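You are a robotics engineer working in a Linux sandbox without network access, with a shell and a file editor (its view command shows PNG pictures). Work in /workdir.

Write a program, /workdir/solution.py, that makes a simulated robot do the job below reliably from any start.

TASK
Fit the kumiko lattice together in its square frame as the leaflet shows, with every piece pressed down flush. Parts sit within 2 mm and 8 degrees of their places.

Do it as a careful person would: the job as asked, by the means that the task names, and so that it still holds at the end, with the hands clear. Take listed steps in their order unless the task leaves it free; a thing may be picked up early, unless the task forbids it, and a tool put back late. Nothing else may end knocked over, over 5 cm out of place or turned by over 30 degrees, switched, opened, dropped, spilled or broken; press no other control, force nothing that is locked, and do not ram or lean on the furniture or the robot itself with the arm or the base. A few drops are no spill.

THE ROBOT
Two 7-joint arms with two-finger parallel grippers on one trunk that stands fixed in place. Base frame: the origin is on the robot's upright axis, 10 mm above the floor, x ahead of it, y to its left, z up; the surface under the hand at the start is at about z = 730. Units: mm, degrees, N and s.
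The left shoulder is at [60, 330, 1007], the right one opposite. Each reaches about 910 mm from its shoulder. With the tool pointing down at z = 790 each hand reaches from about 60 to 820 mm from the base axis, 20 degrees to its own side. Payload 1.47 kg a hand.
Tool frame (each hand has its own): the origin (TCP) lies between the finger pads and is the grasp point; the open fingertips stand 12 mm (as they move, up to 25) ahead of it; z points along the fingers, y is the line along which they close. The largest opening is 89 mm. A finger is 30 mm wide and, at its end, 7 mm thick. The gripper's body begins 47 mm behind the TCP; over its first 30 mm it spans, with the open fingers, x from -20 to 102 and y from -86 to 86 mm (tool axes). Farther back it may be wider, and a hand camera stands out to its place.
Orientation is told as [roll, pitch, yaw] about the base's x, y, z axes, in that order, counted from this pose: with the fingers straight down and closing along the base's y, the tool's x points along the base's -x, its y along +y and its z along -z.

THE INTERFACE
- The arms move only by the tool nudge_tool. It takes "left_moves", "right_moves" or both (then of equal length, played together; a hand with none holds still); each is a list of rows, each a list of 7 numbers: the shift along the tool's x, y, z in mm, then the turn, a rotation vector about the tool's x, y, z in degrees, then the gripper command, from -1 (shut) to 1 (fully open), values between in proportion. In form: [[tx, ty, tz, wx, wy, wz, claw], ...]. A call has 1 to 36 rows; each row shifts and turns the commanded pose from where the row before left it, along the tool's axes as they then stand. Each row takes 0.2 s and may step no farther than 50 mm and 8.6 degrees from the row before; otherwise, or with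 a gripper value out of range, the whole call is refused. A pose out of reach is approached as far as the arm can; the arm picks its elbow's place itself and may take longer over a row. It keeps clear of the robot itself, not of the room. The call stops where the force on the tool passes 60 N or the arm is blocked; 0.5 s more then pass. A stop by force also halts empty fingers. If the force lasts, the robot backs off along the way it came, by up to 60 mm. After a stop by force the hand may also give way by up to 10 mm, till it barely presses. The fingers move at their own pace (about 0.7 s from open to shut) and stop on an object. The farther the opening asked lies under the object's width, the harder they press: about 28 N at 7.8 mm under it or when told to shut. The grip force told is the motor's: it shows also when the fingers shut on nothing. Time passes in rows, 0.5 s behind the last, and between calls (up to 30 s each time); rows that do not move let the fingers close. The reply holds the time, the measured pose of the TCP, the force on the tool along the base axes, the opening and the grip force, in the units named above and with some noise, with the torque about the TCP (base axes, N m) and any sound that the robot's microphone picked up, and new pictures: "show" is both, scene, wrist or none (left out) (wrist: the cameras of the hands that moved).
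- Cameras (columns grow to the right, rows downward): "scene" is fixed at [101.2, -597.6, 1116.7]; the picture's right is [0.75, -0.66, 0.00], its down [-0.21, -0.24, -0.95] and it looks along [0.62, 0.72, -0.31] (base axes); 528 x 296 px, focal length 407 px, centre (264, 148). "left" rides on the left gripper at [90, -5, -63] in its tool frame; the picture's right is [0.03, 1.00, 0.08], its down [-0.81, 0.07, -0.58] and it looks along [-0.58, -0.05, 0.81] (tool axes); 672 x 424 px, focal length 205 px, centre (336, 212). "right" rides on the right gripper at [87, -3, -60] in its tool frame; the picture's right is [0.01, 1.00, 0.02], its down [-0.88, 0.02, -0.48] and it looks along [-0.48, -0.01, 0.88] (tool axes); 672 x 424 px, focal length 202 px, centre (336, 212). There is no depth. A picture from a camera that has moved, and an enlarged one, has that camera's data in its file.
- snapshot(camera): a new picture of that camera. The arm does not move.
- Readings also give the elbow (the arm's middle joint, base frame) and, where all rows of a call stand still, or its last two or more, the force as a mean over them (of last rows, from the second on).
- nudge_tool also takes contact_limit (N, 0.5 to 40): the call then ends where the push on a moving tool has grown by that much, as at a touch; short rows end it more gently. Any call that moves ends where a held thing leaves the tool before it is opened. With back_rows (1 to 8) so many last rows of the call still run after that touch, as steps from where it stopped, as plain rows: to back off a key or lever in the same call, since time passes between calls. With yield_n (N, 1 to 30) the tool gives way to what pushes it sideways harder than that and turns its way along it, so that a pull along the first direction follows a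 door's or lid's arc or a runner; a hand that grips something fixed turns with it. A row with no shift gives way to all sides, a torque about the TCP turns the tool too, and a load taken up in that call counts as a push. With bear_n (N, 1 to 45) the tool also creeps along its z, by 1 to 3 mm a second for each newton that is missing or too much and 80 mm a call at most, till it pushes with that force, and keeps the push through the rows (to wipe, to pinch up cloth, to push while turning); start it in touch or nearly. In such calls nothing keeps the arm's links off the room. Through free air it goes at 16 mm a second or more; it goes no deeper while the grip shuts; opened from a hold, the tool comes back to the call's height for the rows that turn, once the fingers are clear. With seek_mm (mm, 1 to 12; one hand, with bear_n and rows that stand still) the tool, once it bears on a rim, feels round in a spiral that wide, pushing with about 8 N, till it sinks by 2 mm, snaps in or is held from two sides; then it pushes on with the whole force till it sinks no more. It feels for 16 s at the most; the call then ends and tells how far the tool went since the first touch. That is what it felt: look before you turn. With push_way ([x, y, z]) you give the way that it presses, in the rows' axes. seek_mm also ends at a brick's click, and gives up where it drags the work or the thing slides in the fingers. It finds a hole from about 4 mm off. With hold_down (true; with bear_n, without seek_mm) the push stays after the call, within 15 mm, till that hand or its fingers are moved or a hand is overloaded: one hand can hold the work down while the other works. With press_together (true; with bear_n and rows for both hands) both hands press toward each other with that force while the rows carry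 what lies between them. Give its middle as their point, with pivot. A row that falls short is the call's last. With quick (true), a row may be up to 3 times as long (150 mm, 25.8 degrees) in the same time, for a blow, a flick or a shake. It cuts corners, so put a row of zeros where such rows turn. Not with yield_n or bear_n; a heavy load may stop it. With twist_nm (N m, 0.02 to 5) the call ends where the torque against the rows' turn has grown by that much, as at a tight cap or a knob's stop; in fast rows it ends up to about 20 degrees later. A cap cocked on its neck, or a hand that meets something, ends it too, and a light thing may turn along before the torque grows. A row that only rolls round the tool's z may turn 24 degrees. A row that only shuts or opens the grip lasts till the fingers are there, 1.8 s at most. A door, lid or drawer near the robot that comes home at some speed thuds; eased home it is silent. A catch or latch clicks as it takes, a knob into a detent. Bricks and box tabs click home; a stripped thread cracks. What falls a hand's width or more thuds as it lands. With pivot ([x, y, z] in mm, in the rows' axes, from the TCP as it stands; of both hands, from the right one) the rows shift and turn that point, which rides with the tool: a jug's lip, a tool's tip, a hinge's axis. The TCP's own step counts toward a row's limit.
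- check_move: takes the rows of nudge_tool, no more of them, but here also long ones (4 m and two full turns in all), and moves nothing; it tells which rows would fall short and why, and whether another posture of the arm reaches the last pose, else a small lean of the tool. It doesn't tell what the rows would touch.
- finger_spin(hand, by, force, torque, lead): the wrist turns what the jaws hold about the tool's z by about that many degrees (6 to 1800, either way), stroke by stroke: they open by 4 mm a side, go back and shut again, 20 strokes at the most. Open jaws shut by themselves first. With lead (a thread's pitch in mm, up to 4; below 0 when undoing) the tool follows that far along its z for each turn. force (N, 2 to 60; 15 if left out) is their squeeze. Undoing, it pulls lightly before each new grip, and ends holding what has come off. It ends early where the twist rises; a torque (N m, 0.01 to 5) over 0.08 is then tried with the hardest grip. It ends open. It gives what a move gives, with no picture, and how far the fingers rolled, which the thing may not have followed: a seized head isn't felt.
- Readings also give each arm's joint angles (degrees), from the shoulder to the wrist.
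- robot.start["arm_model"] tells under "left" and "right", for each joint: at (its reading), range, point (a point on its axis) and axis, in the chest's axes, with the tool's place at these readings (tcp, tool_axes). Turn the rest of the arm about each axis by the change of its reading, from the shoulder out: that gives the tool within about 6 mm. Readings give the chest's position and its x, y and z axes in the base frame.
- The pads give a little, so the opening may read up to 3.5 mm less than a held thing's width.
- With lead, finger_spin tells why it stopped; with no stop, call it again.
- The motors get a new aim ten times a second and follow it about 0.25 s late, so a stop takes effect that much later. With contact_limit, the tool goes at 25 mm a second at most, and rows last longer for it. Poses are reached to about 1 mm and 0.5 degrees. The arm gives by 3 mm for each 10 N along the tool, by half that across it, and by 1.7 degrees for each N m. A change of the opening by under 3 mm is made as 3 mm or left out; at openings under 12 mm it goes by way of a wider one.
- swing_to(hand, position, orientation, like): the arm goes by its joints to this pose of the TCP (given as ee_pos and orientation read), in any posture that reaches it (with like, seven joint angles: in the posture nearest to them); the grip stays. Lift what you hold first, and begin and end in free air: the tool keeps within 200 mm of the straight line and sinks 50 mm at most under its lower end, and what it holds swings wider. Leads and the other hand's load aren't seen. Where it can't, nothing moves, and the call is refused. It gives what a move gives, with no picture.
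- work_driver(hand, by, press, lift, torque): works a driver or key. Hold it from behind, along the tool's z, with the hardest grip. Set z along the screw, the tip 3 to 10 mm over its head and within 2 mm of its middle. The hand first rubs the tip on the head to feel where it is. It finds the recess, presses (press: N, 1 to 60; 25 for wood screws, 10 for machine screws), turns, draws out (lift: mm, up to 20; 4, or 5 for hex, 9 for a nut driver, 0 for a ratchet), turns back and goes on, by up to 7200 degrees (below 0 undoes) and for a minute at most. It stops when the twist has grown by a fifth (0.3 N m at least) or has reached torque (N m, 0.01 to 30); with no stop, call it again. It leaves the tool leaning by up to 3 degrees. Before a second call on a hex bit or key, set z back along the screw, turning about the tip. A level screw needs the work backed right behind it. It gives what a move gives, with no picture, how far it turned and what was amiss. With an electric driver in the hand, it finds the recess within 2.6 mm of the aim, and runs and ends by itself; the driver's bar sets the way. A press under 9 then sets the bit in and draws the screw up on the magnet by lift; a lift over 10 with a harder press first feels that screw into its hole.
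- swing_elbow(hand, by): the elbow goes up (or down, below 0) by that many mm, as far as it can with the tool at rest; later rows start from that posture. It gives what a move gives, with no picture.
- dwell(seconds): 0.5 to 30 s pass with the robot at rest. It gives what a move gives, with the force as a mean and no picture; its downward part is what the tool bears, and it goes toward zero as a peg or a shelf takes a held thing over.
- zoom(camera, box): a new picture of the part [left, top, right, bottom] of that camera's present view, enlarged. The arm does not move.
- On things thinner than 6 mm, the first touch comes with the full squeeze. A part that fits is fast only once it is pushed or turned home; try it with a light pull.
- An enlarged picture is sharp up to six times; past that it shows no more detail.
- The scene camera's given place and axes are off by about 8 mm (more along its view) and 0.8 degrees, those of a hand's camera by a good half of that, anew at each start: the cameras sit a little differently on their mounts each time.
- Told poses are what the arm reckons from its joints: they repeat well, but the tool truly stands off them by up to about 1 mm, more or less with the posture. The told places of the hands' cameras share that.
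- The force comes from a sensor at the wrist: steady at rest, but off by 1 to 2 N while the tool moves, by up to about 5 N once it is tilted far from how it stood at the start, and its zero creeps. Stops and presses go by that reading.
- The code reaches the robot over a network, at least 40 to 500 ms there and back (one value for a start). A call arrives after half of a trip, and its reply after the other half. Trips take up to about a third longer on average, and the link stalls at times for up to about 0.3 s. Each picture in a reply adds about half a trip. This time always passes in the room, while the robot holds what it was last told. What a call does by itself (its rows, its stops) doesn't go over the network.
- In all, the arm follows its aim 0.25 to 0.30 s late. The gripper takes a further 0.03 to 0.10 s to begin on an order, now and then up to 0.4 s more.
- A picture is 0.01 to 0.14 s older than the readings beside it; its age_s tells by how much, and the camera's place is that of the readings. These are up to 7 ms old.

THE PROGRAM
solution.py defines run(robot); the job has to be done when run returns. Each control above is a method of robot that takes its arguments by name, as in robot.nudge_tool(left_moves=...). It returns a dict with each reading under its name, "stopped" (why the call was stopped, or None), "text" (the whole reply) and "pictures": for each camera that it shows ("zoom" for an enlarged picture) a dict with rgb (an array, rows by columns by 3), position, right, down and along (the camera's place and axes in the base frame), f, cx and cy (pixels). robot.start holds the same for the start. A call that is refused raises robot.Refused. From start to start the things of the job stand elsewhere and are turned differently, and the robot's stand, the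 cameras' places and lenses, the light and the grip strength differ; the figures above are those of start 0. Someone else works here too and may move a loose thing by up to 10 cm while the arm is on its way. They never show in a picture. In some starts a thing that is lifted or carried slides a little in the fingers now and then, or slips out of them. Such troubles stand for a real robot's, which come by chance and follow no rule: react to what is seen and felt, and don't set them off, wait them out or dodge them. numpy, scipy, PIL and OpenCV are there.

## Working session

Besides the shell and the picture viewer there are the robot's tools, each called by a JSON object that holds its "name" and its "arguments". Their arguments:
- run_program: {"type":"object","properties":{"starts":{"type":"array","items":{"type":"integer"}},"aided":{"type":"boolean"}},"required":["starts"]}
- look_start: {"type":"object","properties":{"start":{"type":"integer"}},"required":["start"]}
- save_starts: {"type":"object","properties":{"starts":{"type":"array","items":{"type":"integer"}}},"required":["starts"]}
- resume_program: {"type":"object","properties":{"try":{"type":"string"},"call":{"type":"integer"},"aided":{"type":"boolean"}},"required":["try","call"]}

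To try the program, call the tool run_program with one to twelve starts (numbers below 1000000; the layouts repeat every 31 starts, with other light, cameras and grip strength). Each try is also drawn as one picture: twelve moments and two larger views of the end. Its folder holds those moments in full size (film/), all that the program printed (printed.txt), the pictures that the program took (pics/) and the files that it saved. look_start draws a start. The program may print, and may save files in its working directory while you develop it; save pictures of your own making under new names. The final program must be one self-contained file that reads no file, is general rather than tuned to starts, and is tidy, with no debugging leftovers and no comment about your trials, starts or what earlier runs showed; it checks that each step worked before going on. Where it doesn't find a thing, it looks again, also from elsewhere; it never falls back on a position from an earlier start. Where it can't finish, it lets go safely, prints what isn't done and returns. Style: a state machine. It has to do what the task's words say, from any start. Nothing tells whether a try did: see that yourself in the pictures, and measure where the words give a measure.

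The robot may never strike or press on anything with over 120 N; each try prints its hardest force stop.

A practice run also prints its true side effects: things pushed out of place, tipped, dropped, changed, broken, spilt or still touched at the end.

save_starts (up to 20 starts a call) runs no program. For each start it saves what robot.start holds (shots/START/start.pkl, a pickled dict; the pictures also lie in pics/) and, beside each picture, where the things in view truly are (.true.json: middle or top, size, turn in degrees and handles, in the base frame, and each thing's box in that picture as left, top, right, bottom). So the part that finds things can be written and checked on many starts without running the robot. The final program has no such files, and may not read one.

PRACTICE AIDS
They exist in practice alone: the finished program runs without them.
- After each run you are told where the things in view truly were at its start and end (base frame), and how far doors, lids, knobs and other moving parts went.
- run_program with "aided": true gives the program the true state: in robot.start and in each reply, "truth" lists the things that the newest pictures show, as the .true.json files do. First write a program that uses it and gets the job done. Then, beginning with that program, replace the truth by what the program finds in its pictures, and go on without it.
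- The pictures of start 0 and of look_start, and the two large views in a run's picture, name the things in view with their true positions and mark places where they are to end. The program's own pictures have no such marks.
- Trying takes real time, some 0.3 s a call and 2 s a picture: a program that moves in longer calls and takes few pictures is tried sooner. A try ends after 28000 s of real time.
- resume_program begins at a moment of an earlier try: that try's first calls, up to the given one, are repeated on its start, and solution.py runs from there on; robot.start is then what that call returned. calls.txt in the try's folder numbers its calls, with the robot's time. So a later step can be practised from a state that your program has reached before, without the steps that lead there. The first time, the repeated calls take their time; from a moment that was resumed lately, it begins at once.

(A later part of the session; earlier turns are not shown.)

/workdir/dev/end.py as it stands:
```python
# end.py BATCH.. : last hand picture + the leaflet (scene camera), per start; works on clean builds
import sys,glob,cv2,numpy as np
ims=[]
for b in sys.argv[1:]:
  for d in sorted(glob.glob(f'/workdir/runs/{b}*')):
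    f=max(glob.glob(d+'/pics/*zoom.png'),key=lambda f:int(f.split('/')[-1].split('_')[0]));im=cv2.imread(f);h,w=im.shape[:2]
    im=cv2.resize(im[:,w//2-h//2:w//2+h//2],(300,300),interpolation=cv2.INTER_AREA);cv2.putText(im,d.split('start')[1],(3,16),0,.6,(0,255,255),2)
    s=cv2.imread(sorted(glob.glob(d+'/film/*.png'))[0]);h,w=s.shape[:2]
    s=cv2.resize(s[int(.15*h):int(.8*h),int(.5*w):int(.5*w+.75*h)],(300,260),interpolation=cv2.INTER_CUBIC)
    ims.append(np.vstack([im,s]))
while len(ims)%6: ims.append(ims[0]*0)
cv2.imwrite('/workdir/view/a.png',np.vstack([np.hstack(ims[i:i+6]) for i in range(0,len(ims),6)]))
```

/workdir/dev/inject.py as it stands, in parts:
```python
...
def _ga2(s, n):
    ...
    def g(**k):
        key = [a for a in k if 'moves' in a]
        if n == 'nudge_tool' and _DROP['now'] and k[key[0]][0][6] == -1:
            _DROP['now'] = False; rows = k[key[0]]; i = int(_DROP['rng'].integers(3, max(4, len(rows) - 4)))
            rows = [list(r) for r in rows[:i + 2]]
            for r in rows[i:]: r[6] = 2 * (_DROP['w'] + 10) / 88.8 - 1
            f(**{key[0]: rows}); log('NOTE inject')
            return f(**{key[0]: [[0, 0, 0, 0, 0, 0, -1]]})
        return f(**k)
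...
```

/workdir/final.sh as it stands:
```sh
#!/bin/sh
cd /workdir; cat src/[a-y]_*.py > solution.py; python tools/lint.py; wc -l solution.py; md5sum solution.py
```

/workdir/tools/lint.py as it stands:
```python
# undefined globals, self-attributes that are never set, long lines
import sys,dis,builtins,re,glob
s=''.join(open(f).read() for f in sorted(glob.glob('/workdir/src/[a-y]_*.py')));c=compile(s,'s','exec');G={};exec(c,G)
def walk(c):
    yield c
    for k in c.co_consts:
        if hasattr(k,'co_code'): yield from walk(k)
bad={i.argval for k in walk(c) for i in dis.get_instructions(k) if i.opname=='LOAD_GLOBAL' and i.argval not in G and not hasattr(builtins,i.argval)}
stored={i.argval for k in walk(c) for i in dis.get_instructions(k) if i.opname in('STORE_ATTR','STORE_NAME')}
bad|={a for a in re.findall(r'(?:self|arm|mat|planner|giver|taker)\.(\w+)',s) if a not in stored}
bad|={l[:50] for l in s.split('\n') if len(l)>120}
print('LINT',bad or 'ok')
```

```bash
cd /workdir; python3 tools/ev.py 051 | sed -e 's/{[0-9]* TROUBLE the piece slipped out of the fingers}//g' -e 's/ NOTE inject//g' -e 's/set_down@[0-9]*/sd/g' -e 's/hand_over@/ho/g'; cd dev; python3 end.py 051
```

```text
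384 [1097] 2320s F12 v0.52 p-1.6..0.8 i0.61/1.4 found17 {133}  found14 found14 {185 NOTE stray bar 90 [697.  36. 778.] tilt 0 r 0.80} {185 NOTE stray bar 180 [ 629. -325.  750.] tilt 8 r 0.01} ho192 {192 NOTE halt 4 9 elbow gap 228} {194 NOTE halt 4 5 elbow gap 235} sd found15 {301}  found12 found12 {353 NOTE stray cross 0 [ 769. -126.  782.] tilt 1 r 0.62} {353 NOTE stray cross 180 [615. 281. 759.] tilt 48 r 0.06} sd {461}  found9 found9 {513 NOTE stray cross 90 [624. -52. 771.] tilt 21 r 0.64} {513 NOTE stray cross 180 [611. 283. 757.] tilt 38 r 0.05} ho520 {520 NOTE halt 5 10 elbow gap 234} {522 NOTE halt 4 5 elbow gap 236} sd found10 {597 NOTE halt 10 12 elbow gap 399} {625}  found7 found7 {677 NOTE stray cross 180 [ 715. -166.  777.] tilt 47 r 0.73} {677 NOTE stray cross 180 [618. 325. 753.] tilt 53 r 0.06} {710}  found6 found6 {762 NOTE stray cross 180 [ 659. -135.  782.] tilt 1 r 0.66} {762 NOTE stray cross 180 [604. 333. 746.] tilt 51 r 0.09} {796}  found6 {854}  found4 found4 {906 NOTE stray diamond 0 [615.  64. 782.] tilt 0 r 0.75} {906 NOTE stray diamond 0 [518. 216. 736.] tilt 76 r 0.06} {966}  found3 {1022}  found2 rev0.99 => The lattice is complete.
385 [705] 1398s F12 v0.54 p-1.0..0.4 i0.69/1.5 found17 {101}  found15 found15 {153 NOTE stray bar 0 [689. -11. 770.] tilt 7 r 0.79} {153 NOTE stray bar 180 [ 670. -227.  763.] tilt 16 r 0.01} w2.0@169 {420}  found7 sd ho491 {491 NOTE halt 14 17 elbow gap 332} sd found6 {608}  found3 rev1.00 => The lattice is complete.
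386 [742] 1669s F12 v0.54 p-1.0..0.5 i0.71/1.6 found17 sd {203}  found12 found12 {255 NOTE stray cross 0 [ 754. -145.  781.] tilt 0 r 0.66} {255 NOTE stray cross 180 [738. 218. 748.] tilt 67 r 0.09} {428}  found7 ho485 sd found6 ho526 {526 NOTE halt 10 16 elbow gap 254} {528 NOTE halt 5 6 elbow gap 219} sd found6 sd sd rev1.00 => The lattice is complete.
387 [786] 1630s F12 v0.51 p-0.8..0.7 i0.63/1.2 found17 {102}  found15 found15 {154 NOTE stray bar 0 [675.  34. 783.] tilt 1 r 0.79} {154 NOTE stray bar 180 [ 711. -252.  755.] tilt 6 r 0.01} {254}  found12 found12 {306 NOTE stray cross 90 [734. -24. 778.] tilt 1 r 0.71} {306 NOTE stray cross 180 [ 669. -411.  760.] tilt 59 r 0.15} ho315 sd found13 {595}  found3 found3 {647 NOTE stray diamond 0 [627.   4. 783.] tilt 1 r 0.79} {647 NOTE stray diamond 0 [716. -96. 772.] tilt 78 r 0.11} {683}  found3 rev0.90 => The lattice is complete.
388 [721] 1480s F12 v0.49 p-1.0..0.4 i0.62/1.8 found17 {246}  found10 found10 {298 NOTE stray cross 0 [ 689. -219.  782.] tilt 30 r 0.68} {298 NOTE stray cross 180 [ 609. -412.  766.] tilt 58 r 0.17} sd {429}  found7 {509}  found5 {568}  found4 slid-6@603  found3 rev0.99 => The lattice is complete.
389 [906] 2228s F12 v0.50 p-0.7..0.8 i0.70/1.9 found17 {70}  found16 found16 {122 NOTE stray bar 0 [715.  48. 792.] tilt 0 r 0.78} {122 NOTE stray bar 180 [646. 316. 758.] tilt 25 r 0.12} {161}  found15 found15 {213 NOTE stray bar 0 [655. -18. 784.] tilt 6 r 0.83} {213 NOTE stray bar 180 [714. 367. 746.] tilt 33 r 0.01} {256}  found15 shove@309 found14 {374}  found12 found12 {426 NOTE stray cross 90 [732. -57. 781.] tilt 22 r 0.71} {426 NOTE stray cross 180 [706. -20. 776.] tilt 17 r 0.09}  found13 ho555 sd found10 {723}  found5 slid-3@760 {829}  found2 rev1.00 => The lattice is complete.
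390 [844] 1708s F11 v0.52 p-0.8..0.4 i0.69/2.0 found17 {131}  found15 {250}  found12 sd ho353 {353 NOTE halt 15 17 elbow gap 239} sd found10 slid0@402 sd {468}  found8 {573}  found4 found4 {625 NOTE stray diamond 0 [623.  10. 789.] tilt 1 r 0.73} {625 NOTE stray diamond 0 [691.   4. 796.] tilt 78 r 0.04} {661}  found4 {740}  found1 found1 {792 NOTE stray diamond 0 [736.  68. 789.] tilt 0 r 0.79} {792 NOTE stray diamond 0 [648.  24. 789.] tilt 82 r 0.13} rev1.00 => The lattice is complete.
391 [845] 1848s F13 v0.00 p-0.9..0.3 i0.60/1.8 found17 {66}  found16 found16 {118 NOTE stray bar 90 [699.  29. 770.] tilt 10 r 0.85} {118 NOTE stray bar 180 [ 653. -264.  753.] tilt 22 r 0.03} ho125 {125 NOTE halt 11 14 elbow gap 298} sd found17 shove@194 found16 w2.0@267 {437}  found8 found8 {489 NOTE stray cross 90 [729.  19. 773.] tilt 27 r 0.69} {489 NOTE stray cross 180 [ 764. -332.  749.] tilt 54 r 0.15} ho498 sd found9 {611}  found6 {665 TROUBLE the piece is not where it was} found5 {720}  found4 {791 NOTE halt 10 11 elbow gap 356} rev1.00 => The lattice is complete.
```

View /workdir/view/a.png

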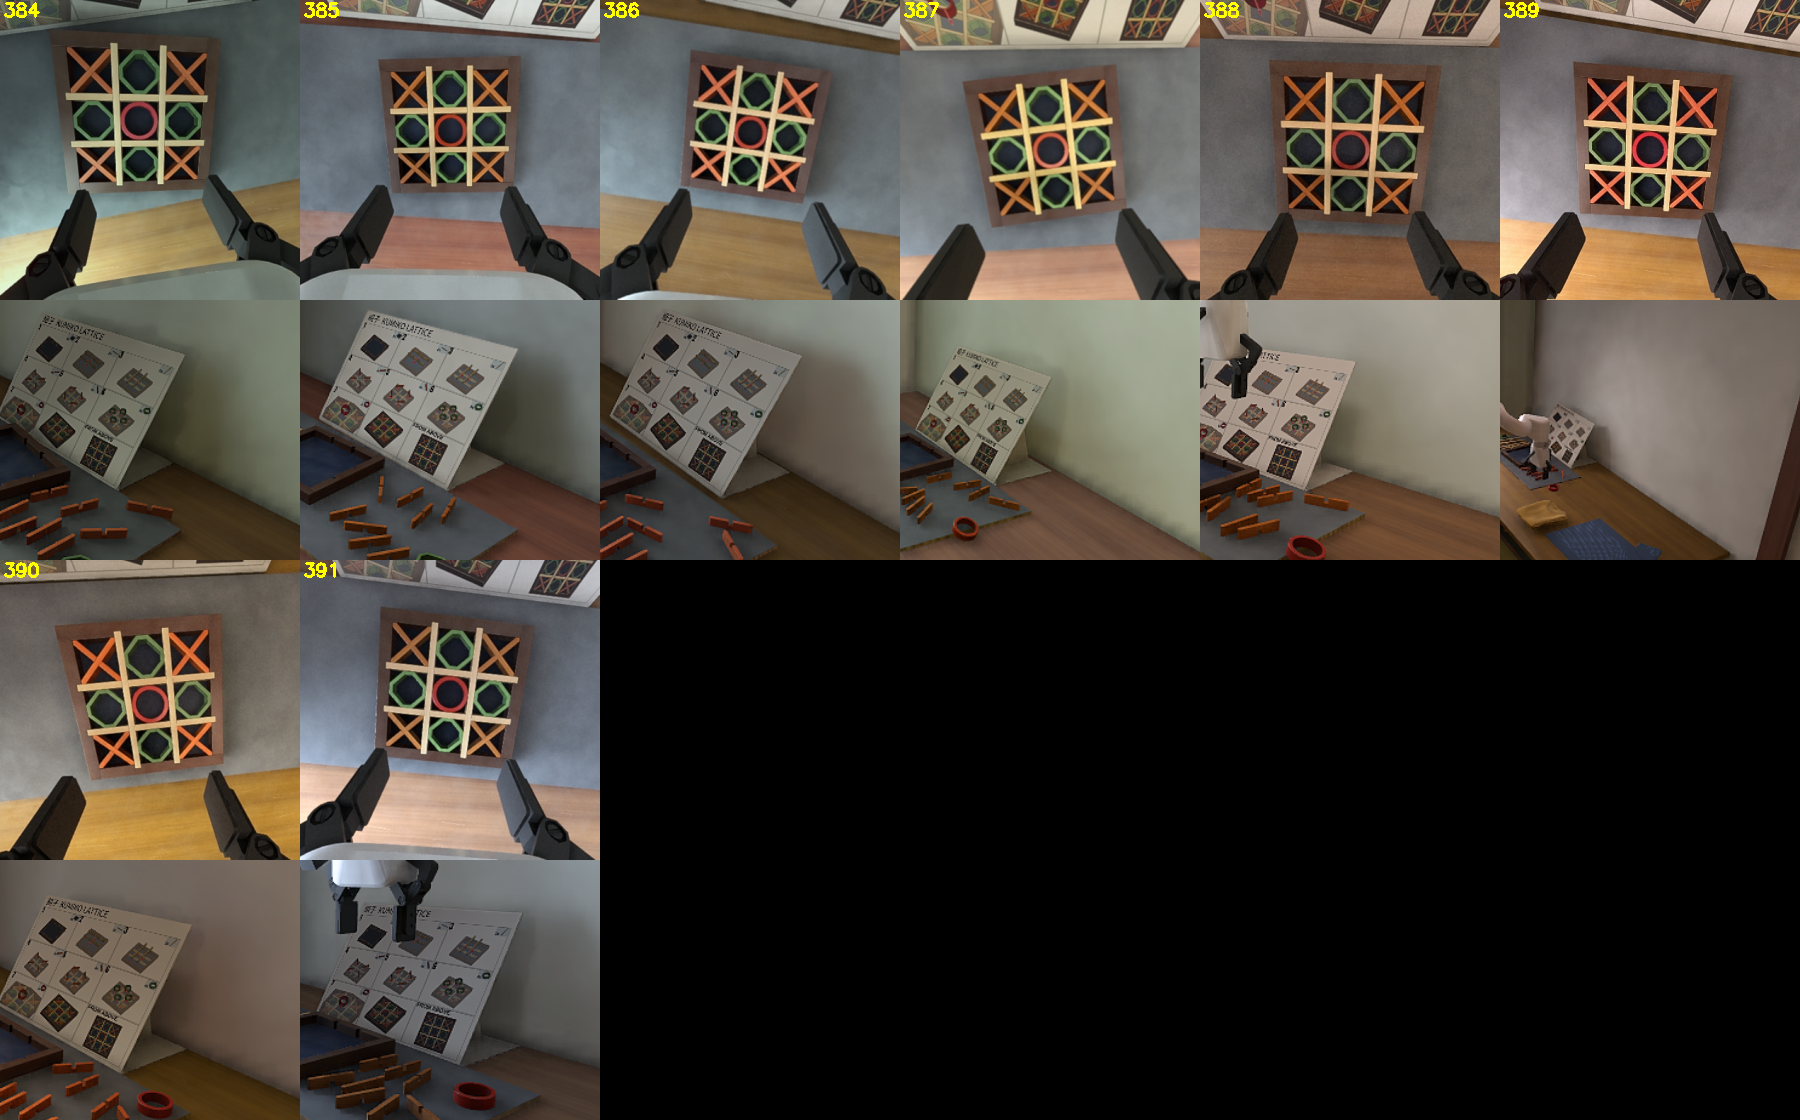

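```bash
cd /workdir && ./final.sh && md5sum solution.py /tmp/final_v6.py && wc solution.py && grep -n -i -E "inject|debug|open\(|savez|imwrite|truth|start [0-9]|trial" solution.py | head -20
```

```text
LINT ok
1853 solution.py
7cb4c2bedde61041f4a355663ab40e2b  solution.py
7cb4c2bedde61041f4a355663ab40e2b  solution.py
7cb4c2bedde61041f4a355663ab40e2b  /tmp/final_v6.py
 1853 11824 95313 solution.py
```

{"name": "run_program", "arguments": {"starts": [392,393,394,395,396,397,398,399,400,401,402,403]}}

```text
start 392: the program ran to its end; ended at 1077 s after 522 calls; force stops 0; side effects: none; picture: runs/052_start392/film.png
truly, at the start (base frame, mm): lattice frame middle [699.0, -47.0, 766.0], turned -100.0 degrees; long bar middle [700.0, 92.0, 761.0], turned -6.0 degrees; long bar middle [720.0, 120.0, 761.0], turned -3.0 degrees; long bar middle [696.0, 166.0, 761.0], turned 162.0 degrees; long bar middle [711.0, 237.0, 761.0], turned 171.0 degrees; cross piece middle [742.0, -214.0, 761.0], turned 163.0 degrees; cross piece middle [723.0, -250.0, 761.0], turned 175.0 degrees; cross piece middle [720.0, -321.0, 761.0], turned -166.0 degrees; cross piece middle [708.0, -353.0, 761.0], turned 2.0 degrees; cross piece middle [612.0, -186.0, 761.0], turned -177.0 degrees; cross piece middle [598.0, -263.0, 761.0], turned 177.0 degrees; cross piece middle [585.0, -297.0, 761.0], turned 161.0 degrees; cross piece middle [589.0, -338.0, 761.0], turned -178.0 degrees; green diamond middle [511.0, 69.0, 757.0], turned 132.0 degrees; green diamond middle [643.0, 279.0, 761.0], turned -143.0 degrees; green diamond middle [771.0, 279.0, 761.0], turned -36.0 degrees
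truly, at the end (base frame, mm): lattice frame middle [700.0, -47.0, 766.0], turned -100.0 degrees; long bar middle [732.0, -53.0, 772.0], turned 80.0 degrees; long bar middle [667.0, -41.0, 772.0], turned -100.0 degrees; long bar middle [705.0, -15.0, 772.0], turned 170.0 degrees; long bar middle [694.0, -79.0, 772.0], turned 170.0 degrees; cross piece middle [753.0, -122.0, 772.0], turned 126.0 degrees; cross piece middle [774.0, 6.0, 772.0], turned -144.0 degrees; cross piece middle [647.0, 29.0, 772.0], turned 125.0 degrees; cross piece middle [625.0, -100.0, 772.0], turned 35.0 degrees; cross piece middle [774.0, 6.0, 772.0], turned 125.0 degrees; cross piece middle [647.0, 28.0, 772.0], turned -145.0 degrees; cross piece middle [625.0, -100.0, 772.0], turned -55.0 degrees; cross piece middle [752.0, -121.0, 772.0], turned -146.0 degrees; green diamond middle [636.0, -36.0, 772.0], turned 80.0 degrees; green diamond middle [710.0, 17.0, 772.0], turned 170.0 degrees; green diamond middle [764.0, -58.0, 772.0], turned -100.0 degrees
The lattice is complete.

start 393: the program ran to its end; ended at 1079 s after 571 calls; force stops 0; side effects: none; picture: runs/052_start393/film.png
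truly, at the start (base frame, mm): lattice frame middle [624.0, 33.0, 753.0], turned 82.0 degrees; long bar middle [719.0, 161.0, 748.0], turned -179.0 degrees; long bar middle [707.0, 217.0, 748.0], turned -7.0 degrees; long bar middle [722.0, 239.0, 748.0], turned -8.0 degrees; long bar middle [704.0, 292.0, 748.0], turned -20.0 degrees; cross piece middle [713.0, -134.0, 748.0], turned -25.0 degrees; cross piece middle [713.0, -197.0, 748.0], turned 28.0 degrees; cross piece middle [789.0, -225.0, 748.0], turned -97.0 degrees; cross piece middle [742.0, -253.0, 748.0], turned -45.0 degrees; cross piece middle [610.0, -99.0, 748.0], turned 2.0 degrees; cross piece middle [576.0, -159.0, 748.0], turned -166.0 degrees; cross piece middle [597.0, -199.0, 748.0], turned 177.0 degrees; cross piece middle [585.0, -225.0, 748.0], turned -177.0 degrees; green diamond middle [545.0, 238.0, 748.0], turned -15.0 degrees; green diamond middle [684.0, 393.0, 748.0], turned -112.0 degrees; green diamond middle [739.0, 345.0, 748.0], turned 166.0 degrees
truly, at the end (base frame, mm): lattice frame middle [624.0, 33.0, 753.0], turned 82.0 degrees; long bar middle [655.0, 29.0, 758.0], turned -98.0 degrees; long bar middle [593.0, 38.0, 758.0], turned -98.0 degrees; long bar middle [629.0, 64.0, 758.0], turned -8.0 degrees; long bar middle [620.0, 3.0, 758.0], turned -8.0 degrees; cross piece middle [695.0, 86.0, 758.0], turned 37.0 degrees; cross piece middle [572.0, 104.0, 758.0], turned -53.0 degrees; cross piece middle [554.0, -19.0, 758.0], turned -143.0 degrees; cross piece middle [677.0, -37.0, 758.0], turned -54.0 degrees; cross piece middle [554.0, -19.0, 758.0], turned -53.0 degrees; cross piece middle [694.0, 86.0, 758.0], turned 127.0 degrees; cross piece middle [572.0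, 104.0, 758.0], turned -144.0 degrees; cross piece middle [676.0, -37.0, 758.0], turned -143.0 degrees; green diamond middle [686.0, 24.0, 758.0], turned 81.0 degrees; green diamond middle [563.0, 43.0, 758.0], turned -8.0 degrees; green diamond middle [633.0, 95.0, 758.0], turned 82.0 degrees
Setback in approach: the piece is not where it was
Setback in carry: the piece slipped out of the fingers
The lattice is complete.

start 394: the program ran to its end; ended at 1061 s after 548 calls; force stops 0; side effects: none; picture: runs/052_start394/film.png
truly, at the start (base frame, mm): lattice frame middle [687.0, 13.0, 767.0], turned -100.0 degrees; long bar middle [691.0, 168.0, 762.0], turned -10.0 degrees; long bar middle [715.0, 203.0, 762.0], turned -1.0 degrees; long bar middle [703.0, 250.0, 762.0], turned 3.0 degrees; long bar middle [713.0, 284.0, 762.0], turned -171.0 degrees; cross piece middle [747.0, -149.0, 762.0], turned 12.0 degrees; cross piece middle [727.0, -182.0, 762.0], turned 10.0 degrees; cross piece middle [777.0, -317.0, 762.0], turned 124.0 degrees; cross piece middle [821.0, -244.0, 762.0], turned -48.0 degrees; cross piece middle [617.0, -153.0, 762.0], turned -12.0 degrees; cross piece middle [600.0, -174.0, 762.0], turned -11.0 degrees; cross piece middle [623.0, -229.0, 762.0], turned -164.0 degrees; cross piece middle [619.0, -264.0, 762.0], turned 39.0 degrees; green diamond middle [508.0, 254.0, 754.0], turned 81.0 degrees; green diamond middle [672.0, 336.0, 762.0], turned -121.0 degrees; green diamond middle [771.0, 341.0, 762.0], turned -28.0 degrees
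truly, at the end (base frame, mm): lattice frame middle [688.0, 13.0, 767.0], turned -99.0 degrees; long bar middle [657.0, 18.0, 772.0], turned 81.0 degrees; long bar middle [719.0, 8.0, 772.0], turned -99.0 degrees; long bar middle [683.0, -18.0, 772.0], turned -9.0 degrees; long bar middle [693.0, 44.0, 772.0], turned 171.0 degrees; cross piece middle [740.0, -59.0, 772.0], turned -55.0 degrees; cross piece middle [637.0, 86.0, 772.0], turned -55.0 degrees; cross piece middle [760.0, 65.0, 772.0], turned -144.0 degrees; cross piece middle [616.0, -38.0, 772.0], turned 36.0 degrees; cross piece middle [740.0, -59.0, 772.0], turned 36.0 degrees; cross piece middle [760.0, 65.0, 772.0], turned -55.0 degrees; cross piece middle [616.0, -38.0, 772.0], turned -54.0 degrees; cross piece middle [637.0, 85.0, 772.0], turned 36.0 degrees; green diamond middle [750.0, 3.0, 772.0], turned 81.0 degrees; green diamond middle [626.0, 23.0, 772.0], turned -100.0 degrees; green diamond middle [698.0, 75.0, 772.0], turned -99.0 degrees
Setback in carry: the piece slipped out of the fingers
The lattice is complete.

start 395: the program ran to its end; ended at 1056 s after 538 calls; force stops 0; side effects: none; picture: runs/052_start395/film.png
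truly, at the start (base frame, mm): lattice frame middle [639.0, -4.0, 759.0], turned 92.0 degrees; long bar middle [716.0, 147.0, 753.0], turned -3.0 degrees; long bar middle [731.0, 189.0, 753.0], turned -4.0 degrees; long bar middle [732.0, 229.0, 753.0], turned 4.0 degrees; long bar middle [725.0, 272.0, 753.0], turned -2.0 degrees; cross piece middle [748.0, -150.0, 753.0], turned -11.0 degrees; cross piece middle [768.0, -183.0, 753.0], turned 4.0 degrees; cross piece middle [742.0, -258.0, 753.0], turned 168.0 degrees; cross piece middle [788.0, -286.0, 753.0], turned 20.0 degrees; cross piece middle [634.0, -154.0, 753.0], turned 8.0 degrees; cross piece middle [617.0, -196.0, 753.0], turned -2.0 degrees; cross piece middle [638.0, -229.0, 753.0], turned -161.0 degrees; cross piece middle [634.0, -284.0, 753.0], turned 47.0 degrees; green diamond middle [432.0, 142.0, 745.0], turned 156.0 degrees; green diamond middle [667.0, 323.0, 753.0], turned -4.0 degrees; green diamond middle [761.0, 332.0, 753.0], turned -130.0 degrees
truly, at the end (base frame, mm): lattice frame middle [640.0, -4.0, 759.0], turned 92.0 degrees; long bar middle [604.0, -5.0, 765.0], turned -88.0 degrees; long bar middle [676.0, -3.0, 765.0], turned 92.0 degrees; long bar middle [639.0, 31.0, 765.0], turned 2.0 degrees; long bar middle [641.0, -40.0, 765.0], turned 2.0 degrees; cross piece middle [566.0, 65.0, 765.0], turned -43.0 degrees; cross piece middle [571.0, -78.0, 765.0], turned 47.0 degrees; cross piece middle [709.0, 68.0, 765.0], turned -134.0 degrees; cross piece middle [713.0, -74.0, 765.0], turned -43.0 degrees; cross piece middle [571.0, -78.0, 765.0], turned -44.0 degrees; cross piece middle [709.0, 69.0, 765.0], turned -43.0 degrees; cross piece middle [713.0, -74.0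, 765.0], turned -133.0 degrees; cross piece middle [566.0, 65.0, 765.0], turned 47.0 degrees; green diamond middle [711.0, -2.0, 765.0], turned -178.0 degrees; green diamond middle [568.0, -6.0, 765.0], turned 92.0 degrees; green diamond middle [637.0, 67.0, 765.0], turned -178.0 degrees
Setback in approach: the piece is not where it was
The lattice is complete.

start 396: the program ran to its end; ended at 942 s after 513 calls; force stops 0; side effects: none; picture: runs/052_start396/film.png
truly, at the start (base frame, mm): lattice frame middle [669.0, -170.0, 766.0], turned -101.0 degrees; long bar middle [694.0, -24.0, 760.0], turned -7.0 degrees; long bar middle [699.0, 13.0, 760.0], turned -7.0 degrees; long bar middle [688.0, 55.0, 760.0], turned -5.0 degrees; long bar middle [701.0, 79.0, 760.0], turned 173.0 degrees; cross piece middle [721.0, -337.0, 760.0], turned -25.0 degrees; cross piece middle [694.0, -367.0, 760.0], turned 134.0 degrees; cross piece middle [728.0, -538.0, 759.0], turned -99.0 degrees; cross piece middle [782.0, -430.0, 760.0], turned -108.0 degrees; cross piece middle [610.0, -304.0, 760.0], turned -2.0 degrees; cross piece middle [579.0, -345.0, 760.0], turned 1.0 degrees; cross piece middle [610.0, -374.0, 760.0], turned 6.0 degrees; cross piece middle [572.0, -405.0, 760.0], turned 154.0 degrees; green diamond middle [532.0, 193.0, 756.0], turned -67.0 degrees; green diamond middle [681.0, 131.0, 760.0], turned -95.0 degrees; green diamond middle [758.0, 169.0, 760.0], turned 123.0 degrees
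truly, at the end (base frame, mm): lattice frame middle [669.0, -170.0, 766.0], turned -101.0 degrees; long bar middle [634.0, -163.0, 772.0], turned 79.0 degrees; long bar middle [704.0, -177.0, 772.0], turned 79.0 degrees; long bar middle [676.0, -135.0, 772.0], turned -11.0 degrees; long bar middle [662.0, -204.0, 772.0], turned 169.0 degrees; cross piece middle [724.0, -253.0, 772.0], turned -56.0 degrees; cross piece middle [751.0, -115.0, 772.0], turned -146.0 degrees; cross piece middle [614.0, -87.0, 772.0], turned 124.0 degrees; cross piece middle [587.0, -225.0, 772.0], turned 34.0 degrees; cross piece middle [586.0, -225.0, 772.0], turned -56.0 degrees; cross piece middle [751.0, -115.0, 772.0], turned -56.0 degrees; cross piece middle [724.0, -253.0, 772.0], turned 33.0 degrees; cross piece middle [614.0, -87.0, 772.0], turned -146.0 degrees; green diamond middle [738.0, -183.0, 772.0], turned -101.0 degrees; green diamond middle [600.0, -156.0, 772.0], turned 169.0 degrees; green diamond middle [682.0, -100.0, 772.0], turned 78.0 degrees
The lattice is complete.

start 397: the program ran to its end; ended at 989 s after 516 calls; force stops 0; side effects: none; picture: runs/052_start397/film.png
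truly, at the start (base frame, mm): lattice frame middle [644.0, 0.0, 768.0], turned -81.0 degrees; long bar middle [607.0, 164.0, 762.0], turned 8.0 degrees; long bar middle [620.0, 208.0, 762.0], turned 4.0 degrees; long bar middle [628.0, 253.0, 762.0], turned -171.0 degrees; long bar middle [616.0, 277.0, 762.0], turned 8.0 degrees; cross piece middle [681.0, -136.0, 762.0], turned 13.0 degrees; cross piece middle [684.0, -197.0, 762.0], turned 5.0 degrees; cross piece middle [725.0, -359.0, 762.0], turned 14.0 degrees; cross piece middle [765.0, -251.0, 762.0], turned 144.0 degrees; cross piece middle [572.0, -158.0, 762.0], turned -7.0 degrees; cross piece middle [579.0, -193.0, 762.0], turned 2.0 degrees; cross piece middle [602.0, -229.0, 762.0], turned -6.0 degrees; cross piece middle [583.0, -259.0, 762.0], turned -10.0 degrees; green diamond middle [408.0, 62.0, 753.0], turned -17.0 degrees; green diamond middle [545.0, 336.0, 762.0], turned 1.0 degrees; green diamond middle [657.0, 352.0, 762.0], turned -60.0 degrees
truly, at the end (base frame, mm): lattice frame middle [644.0, -1.0, 768.0], turned -81.0 degrees; long bar middle [678.0, 5.0, 773.0], turned -81.0 degrees; long bar middle [610.0, -6.0, 773.0], turned -81.0 degrees; long bar middle [650.0, -34.0, 773.0], turned -171.0 degrees; long bar middle [639.0, 33.0, 773.0], turned 9.0 degrees; cross piece middle [588.0, -78.0, 773.0], turned 54.0 degrees; cross piece middle [700.0, 77.0, 773.0], turned 54.0 degrees; cross piece middle [721.0, -57.0, 773.0], turned -37.0 degrees; cross piece middle [566.0, 55.0, 773.0], turned 144.0 degrees; cross piece middle [587.0, -78.0, 773.0], turned -36.0 degrees; cross piece middle [700.0, 77.0, 773.0], turned -36.0 degrees; cross piece middle [721.0, -57.0, 773.0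], turned 55.0 degrees; cross piece middle [566.0, 55.0, 773.0], turned 54.0 degrees; green diamond middle [711.0, 10.0, 773.0], turned -81.0 degrees; green diamond middle [577.0, -11.0, 773.0], turned 9.0 degrees; green diamond middle [633.0, 67.0, 773.0], turned 9.0 degrees
The lattice is complete.

start 398: the program ran to its end; ended at 1063 s after 559 calls; force stops 0; side effects: none; picture: runs/052_start398/film.png
truly, at the start (base frame, mm): lattice frame middle [687.0, 51.0, 764.0], turned -95.0 degrees; long bar middle [692.0, 201.0, 758.0], turned -14.0 degrees; long bar middle [702.0, 240.0, 758.0], turned 171.0 degrees; long bar middle [716.0, 301.0, 758.0], turned -2.0 degrees; long bar middle [725.0, 335.0, 758.0], turned -2.0 degrees; cross piece middle [712.0, -95.0, 758.0], turned 157.0 degrees; cross piece middle [762.0, -156.0, 758.0], turned -178.0 degrees; cross piece middle [804.0, -292.0, 758.0], turned 76.0 degrees; cross piece middle [716.0, -342.0, 757.0], turned -73.0 degrees; cross piece middle [633.0, -103.0, 758.0], turned 178.0 degrees; cross piece middle [618.0, -147.0, 758.0], turned 22.0 degrees; cross piece middle [603.0, -187.0, 758.0], turned 3.0 degrees; cross piece middle [600.0, -234.0, 758.0], turned -20.0 degrees; green diamond middle [531.0, 338.0, 755.0], turned -177.0 degrees; green diamond middle [758.0, 396.0, 758.0], turned -177.0 degrees; green diamond middle [761.0, -230.0, 758.0], turned 158.0 degrees
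truly, at the end (base frame, mm): lattice frame middle [688.0, 51.0, 764.0], turned -95.0 degrees; long bar middle [654.0, 54.0, 770.0], turned 85.0 degrees; long bar middle [722.0, 48.0, 770.0], turned 85.0 degrees; long bar middle [691.0, 85.0, 770.0], turned -5.0 degrees; long bar middle [685.0, 17.0, 770.0], turned -5.0 degrees; cross piece middle [749.0, -23.0, 770.0], turned 130.0 degrees; cross piece middle [625.0, 124.0, 770.0], turned -50.0 degrees; cross piece middle [615.0, -11.0, 770.0], turned 41.0 degrees; cross piece middle [761.0, 112.0, 770.0], turned 40.0 degrees; cross piece middle [761.0, 112.0, 770.0], turned 131.0 degrees; cross piece middle [625.0, 124.0, 770.0], turned 40.0 degrees; cross piece middle [615.0, -11.0, 770.0], turned 129.0 degrees; cross piece middle [749.0, -23.0, 770.0], turned 40.0 degrees; green diamond middle [620.0, 56.0, 770.0], turned 175.0 degrees; green diamond middle [755.0, 45.0, 770.0], turned 175.0 degrees; green diamond middle [693.0, 118.0, 770.0], turned 175.0 degrees
Setback in approach: the piece is not where it was
The lattice is complete.

start 399: the program ran to its end; ended at 1028 s after 549 calls; force stops 0; side effects: none; picture: runs/052_start399/film.png
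truly, at the start (base frame, mm): lattice frame middle [690.0, -71.0, 772.0], turned -88.0 degrees; long bar middle [678.0, 83.0, 766.0], turned 10.0 degrees; long bar middle [694.0, 120.0, 766.0], turned 2.0 degrees; long bar middle [680.0, 148.0, 766.0], turned 1.0 degrees; long bar middle [666.0, 188.0, 766.0], turned -9.0 degrees; cross piece middle [774.0, -218.0, 766.0], turned -167.0 degrees; cross piece middle [746.0, -253.0, 766.0], turned -9.0 degrees; cross piece middle [750.0, -335.0, 766.0], turned -74.0 degrees; cross piece middle [827.0, -365.0, 766.0], turned 159.0 degrees; cross piece middle [658.0, -220.0, 766.0], turned -6.0 degrees; cross piece middle [648.0, -253.0, 766.0], turned 9.0 degrees; cross piece middle [660.0, -275.0, 766.0], turned 6.0 degrees; cross piece middle [657.0, -319.0, 766.0], turned 172.0 degrees; green diamond middle [445.0, 166.0, 758.0], turned -27.0 degrees; green diamond middle [645.0, 248.0, 766.0], turned -54.0 degrees; green diamond middle [739.0, 264.0, 766.0], turned -143.0 degrees
truly, at the end (base frame, mm): lattice frame middle [691.0, -70.0, 772.0], turned -88.0 degrees; long bar middle [725.0, -70.0, 777.0], turned 92.0 degrees; long bar middle [657.0, -72.0, 777.0], turned -88.0 degrees; long bar middle [690.0, -37.0, 777.0], turned 2.0 degrees; long bar middle [692.0, -104.0, 777.0], turned 2.0 degrees; cross piece middle [760.0, -135.0, 777.0], turned 137.0 degrees; cross piece middle [622.0, -6.0, 777.0], turned -43.0 degrees; cross piece middle [755.0, -1.0, 777.0], turned 47.0 degrees; cross piece middle [626.0, -139.0, 777.0], turned -134.0 degrees; cross piece middle [755.0, -1.0, 777.0], turned -44.0 degrees; cross piece middle [622.0, -6.0, 777.0], turned 46.0 degrees; cross piece middle [626.0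, -139.0, 777.0], turned -43.0 degrees; cross piece middle [760.0, -135.0, 777.0], turned -134.0 degrees; green diamond middle [758.0, -68.0, 777.0], turned 2.0 degrees; green diamond middle [623.0, -73.0, 777.0], turned 2.0 degrees; green diamond middle [689.0, -3.0, 777.0], turned -178.0 degrees
Setback in carry: the piece slipped out of the fingers
The lattice is complete.

start 400: the program ran to its end; ended at 1439 s after 712 calls; force stops 0; side effects: none; picture: runs/052_start400/film.png
truly, at the start (base frame, mm): lattice frame middle [686.0, 6.0, 760.0], turned -97.0 degrees; long bar middle [657.0, 156.0, 754.0], turned -8.0 degrees; long bar middle [721.0, 185.0, 754.0], turned -5.0 degrees; long bar middle [712.0, 220.0, 754.0], turned -9.0 degrees; long bar middle [710.0, 264.0, 754.0], turned 4.0 degrees; cross piece middle [737.0, -158.0, 754.0], turned -25.0 degrees; cross piece middle [745.0, -199.0, 754.0], turned 11.0 degrees; cross piece middle [736.0, -273.0, 754.0], turned 64.0 degrees; cross piece middle [790.0, -305.0, 754.0], turned -1.0 degrees; cross piece middle [614.0, -146.0, 754.0], turned -18.0 degrees; cross piece middle [631.0, -179.0, 754.0], turned -5.0 degrees; cross piece middle [610.0, -204.0, 754.0], turned -10.0 degrees; cross piece middle [614.0, -261.0, 754.0], turned -163.0 degrees; green diamond middle [504.0, 262.0, 746.0], turned -132.0 degrees; green diamond middle [691.0, 374.0, 752.0], turned 26.0 degrees; green diamond middle [763.0, 326.0, 754.0], turned 130.0 degrees
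truly, at the end (base frame, mm): lattice frame middle [687.0, 6.0, 760.0], turned -97.0 degrees; long bar middle [652.0, 11.0, 766.0], turned 83.0 degrees; long bar middle [722.0, 2.0, 766.0], turned -97.0 degrees; long bar middle [691.0, 41.0, 766.0], turned -7.0 degrees; long bar middle [682.0, -28.0, 766.0], turned -7.0 degrees; cross piece middle [626.0, 84.0, 766.0], turned -52.0 degrees; cross piece middle [609.0, -54.0, 766.0], turned 38.0 degrees; cross piece middle [747.0, -72.0, 766.0], turned -53.0 degrees; cross piece middle [765.0, 67.0, 766.0], turned 38.0 degrees; cross piece middle [765.0, 67.0, 766.0], turned -52.0 degrees; cross piece middle [626.0, 84.0, 766.0], turned 37.0 degrees; cross piece middle [609.0, -54.0, 766.0], turned 128.0 degrees; cross piece middle [747.0, -72.0, 766.0], turned -141.0 degrees; green diamond middle [617.0, 15.0, 766.0], turned -7.0 degrees; green diamond middle [756.0, -2.0, 766.0], turned -7.0 degrees; green diamond middle [696.0, 76.0, 766.0], turned 83.0 degrees
Setback in carry: the piece slipped out of the fingers
Setback in approach: the piece is not where it was
Setback in approach: grasping did not succeed
The lattice is complete.

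start 401: the program ran to its end; ended at 1067 s after 562 calls; force stops 0; side effects: none; picture: runs/052_start401/film.png
truly, at the start (base frame, mm): lattice frame middle [694.0, 74.0, 757.0], turned -86.0 degrees; long bar middle [660.0, 221.0, 752.0], turned -5.0 degrees; long bar middle [657.0, 271.0, 752.0], turned 5.0 degrees; long bar middle [690.0, 298.0, 752.0], turned -167.0 degrees; long bar middle [651.0, 360.0, 752.0], turned -173.0 degrees; cross piece middle [757.0, -78.0, 752.0], turned -137.0 degrees; cross piece middle [745.0, -123.0, 752.0], turned -159.0 degrees; cross piece middle [850.0, -110.0, 752.0], turned -75.0 degrees; cross piece middle [753.0, -284.0, 752.0], turned 30.0 degrees; cross piece middle [643.0, -78.0, 752.0], turned 172.0 degrees; cross piece middle [669.0, -116.0, 752.0], turned -165.0 degrees; cross piece middle [655.0, -153.0, 752.0], turned -178.0 degrees; cross piece middle [643.0, -193.0, 752.0], turned -180.0 degrees; green diamond middle [441.0, 322.0, 743.0], turned -121.0 degrees; green diamond middle [613.0, 449.0, 751.0], turned -163.0 degrees; green diamond middle [705.0, 414.0, 752.0], turned -86.0 degrees
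truly, at the end (base frame, mm): lattice frame middle [695.0, 73.0, 757.0], turned -85.0 degrees; long bar middle [728.0, 76.0, 763.0], turned -85.0 degrees; long bar middle [662.0, 71.0, 763.0], turned 95.0 degrees; long bar middle [692.0, 107.0, 763.0], turned -175.0 degrees; long bar middle [698.0, 40.0, 763.0], turned -175.0 degrees; cross piece middle [766.0, 12.0, 763.0], turned -40.0 degrees; cross piece middle [623.0, 134.0, 763.0], turned -41.0 degrees; cross piece middle [634.0, 2.0, 763.0], turned 49.0 degrees; cross piece middle [755.0, 145.0, 763.0], turned 50.0 degrees; cross piece middle [755.0, 145.0, 763.0], turned 139.0 degrees; cross piece middle [623.0, 134.0, 763.0], turned -130.0 degrees; cross piece middle [634.0, 2.0, 763.0], turned -40.0 degrees; cross piece middle [766.0, 12.0, 763.0], turned -130.0 degrees; green diamond middle [689.0, 139.0, 763.0], turned -175.0 degrees; green diamond middle [761.0, 79.0, 763.0], turned 95.0 degrees; green diamond middle [628.0, 68.0, 763.0], turned -85.0 degrees
The lattice is complete.

start 402: the program ran to its end; ended at 965 s after 510 calls; force stops 0; side effects: none; picture: runs/052_start402/film.png
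truly, at the start (base frame, mm): lattice frame middle [581.0, -25.0, 771.0], turned 173.0 degrees; long bar middle [647.0, 110.0, 765.0], turned -9.0 degrees; long bar middle [649.0, 184.0, 765.0], turned -6.0 degrees; long bar middle [642.0, 216.0, 765.0], turned 170.0 degrees; long bar middle [649.0, 255.0, 765.0], turned 175.0 degrees; cross piece middle [672.0, -186.0, 765.0], turned 11.0 degrees; cross piece middle [693.0, -226.0, 765.0], turned 160.0 degrees; cross piece middle [587.0, -322.0, 765.0], turned -171.0 degrees; cross piece middle [732.0, -291.0, 765.0], turned 133.0 degrees; cross piece middle [575.0, -187.0, 765.0], turned 13.0 degrees; cross piece middle [560.0, -213.0, 765.0], turned 2.0 degrees; cross piece middle [553.0, -247.0, 765.0], turned -3.0 degrees; cross piece middle [552.0, -283.0, 765.0], turned -161.0 degrees; green diamond middle [338.0, 46.0, 756.0], turned 113.0 degrees; green diamond middle [594.0, 313.0, 765.0], turned 173.0 degrees; green diamond middle [685.0, 329.0, 765.0], turned 72.0 degrees
truly, at the end (base frame, mm): lattice frame middle [581.0, -24.0, 771.0], turned 173.0 degrees; long bar middle [614.0, -28.0, 776.0], turned -97.0 degrees; long bar middle [548.0, -21.0, 776.0], turned -97.0 degrees; long bar middle [577.0, -57.0, 776.0], turned 173.0 degrees; long bar middle [585.0, 9.0, 776.0], turned 173.0 degrees; cross piece middle [509.0, -82.0, 776.0], turned 39.0 degrees; cross piece middle [523.0, 48.0, 776.0], turned 129.0 degrees; cross piece middle [654.0, 34.0, 776.0], turned -141.0 degrees; cross piece middle [639.0, -97.0, 776.0], turned 128.0 degrees; cross piece middle [523.0, 48.0, 776.0], turned 38.0 degrees; cross piece middle [509.0, -82.0, 776.0], turned -52.0 degrees; cross piece middle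 [639.0, -97.0, 776.0], turned 39.0 degrees; cross piece middle [654.0, 34.0, 776.0], turned -52.0 degrees; green diamond middle [646.0, -32.0, 776.0], turned 83.0 degrees; green diamond middle [515.0, -17.0, 776.0], turned 173.0 degrees; green diamond middle [588.0, 41.0, 776.0], turned 174.0 degrees
The lattice is complete.

start 403: the program ran to its end; ended at 1079 s after 549 calls; force stops 0; side effects: none; picture: runs/052_start403/film.png
truly, at the start (base frame, mm): lattice frame middle [692.0, 75.0, 755.0], turned -90.0 degrees; long bar middle [692.0, 228.0, 749.0], turned 0.0 degrees; long bar middle [702.0, 269.0, 749.0], turned 1.0 degrees; long bar middle [676.0, 298.0, 749.0], turned 6.0 degrees; long bar middle [678.0, 347.0, 749.0], turned 1.0 degrees; cross piece middle [724.0, -92.0, 749.0], turned 3.0 degrees; cross piece middle [747.0, -116.0, 749.0], turned 0.0 degrees; cross piece middle [794.0, -248.0, 749.0], turned -179.0 degrees; cross piece middle [741.0, -202.0, 749.0], turned 40.0 degrees; cross piece middle [640.0, -71.0, 749.0], turned 3.0 degrees; cross piece middle [626.0, -115.0, 749.0], turned 1.0 degrees; cross piece middle [642.0, -142.0, 749.0], turned 4.0 degrees; cross piece middle [629.0, -196.0, 749.0], turned 169.0 degrees; green diamond middle [546.0, 455.0, 745.0], turned 50.0 degrees; green diamond middle [641.0, 412.0, 749.0], turned -115.0 degrees; green diamond middle [730.0, 405.0, 749.0], turned -17.0 degrees
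truly, at the end (base frame, mm): lattice frame middle [692.0, 75.0, 755.0], turned -90.0 degrees; long bar middle [728.0, 75.0, 760.0], turned -90.0 degrees; long bar middle [656.0, 75.0, 760.0], turned -90.0 degrees; long bar middle [692.0, 111.0, 760.0], turned 0.0 degrees; long bar middle [692.0, 39.0, 760.0], turned 0.0 degrees; cross piece middle [620.0, 3.0, 760.0], turned 45.0 degrees; cross piece middle [620.0, 147.0, 760.0], turned 135.0 degrees; cross piece middle [763.0, 3.0, 760.0], turned -46.0 degrees; cross piece middle [764.0, 147.0, 760.0], turned 45.0 degrees; cross piece middle [621.0, 3.0, 760.0], turned 135.0 degrees; cross piece middle [763.0, 3.0, 760.0], turned 46.0 degrees; cross piece middle [621.0, 147.0, 760.0], turned 45.0 degrees; cross piece middle [764.0, 146.0, 760.0], turned 135.0 degrees; green diamond middle [764.0, 75.0, 760.0], turned -90.0 degrees; green diamond middle [620.0, 76.0, 760.0], turned -90.0 degrees; green diamond middle [692.0, 4.0, 760.0], turned -90.0 degrees
The lattice is complete.
```

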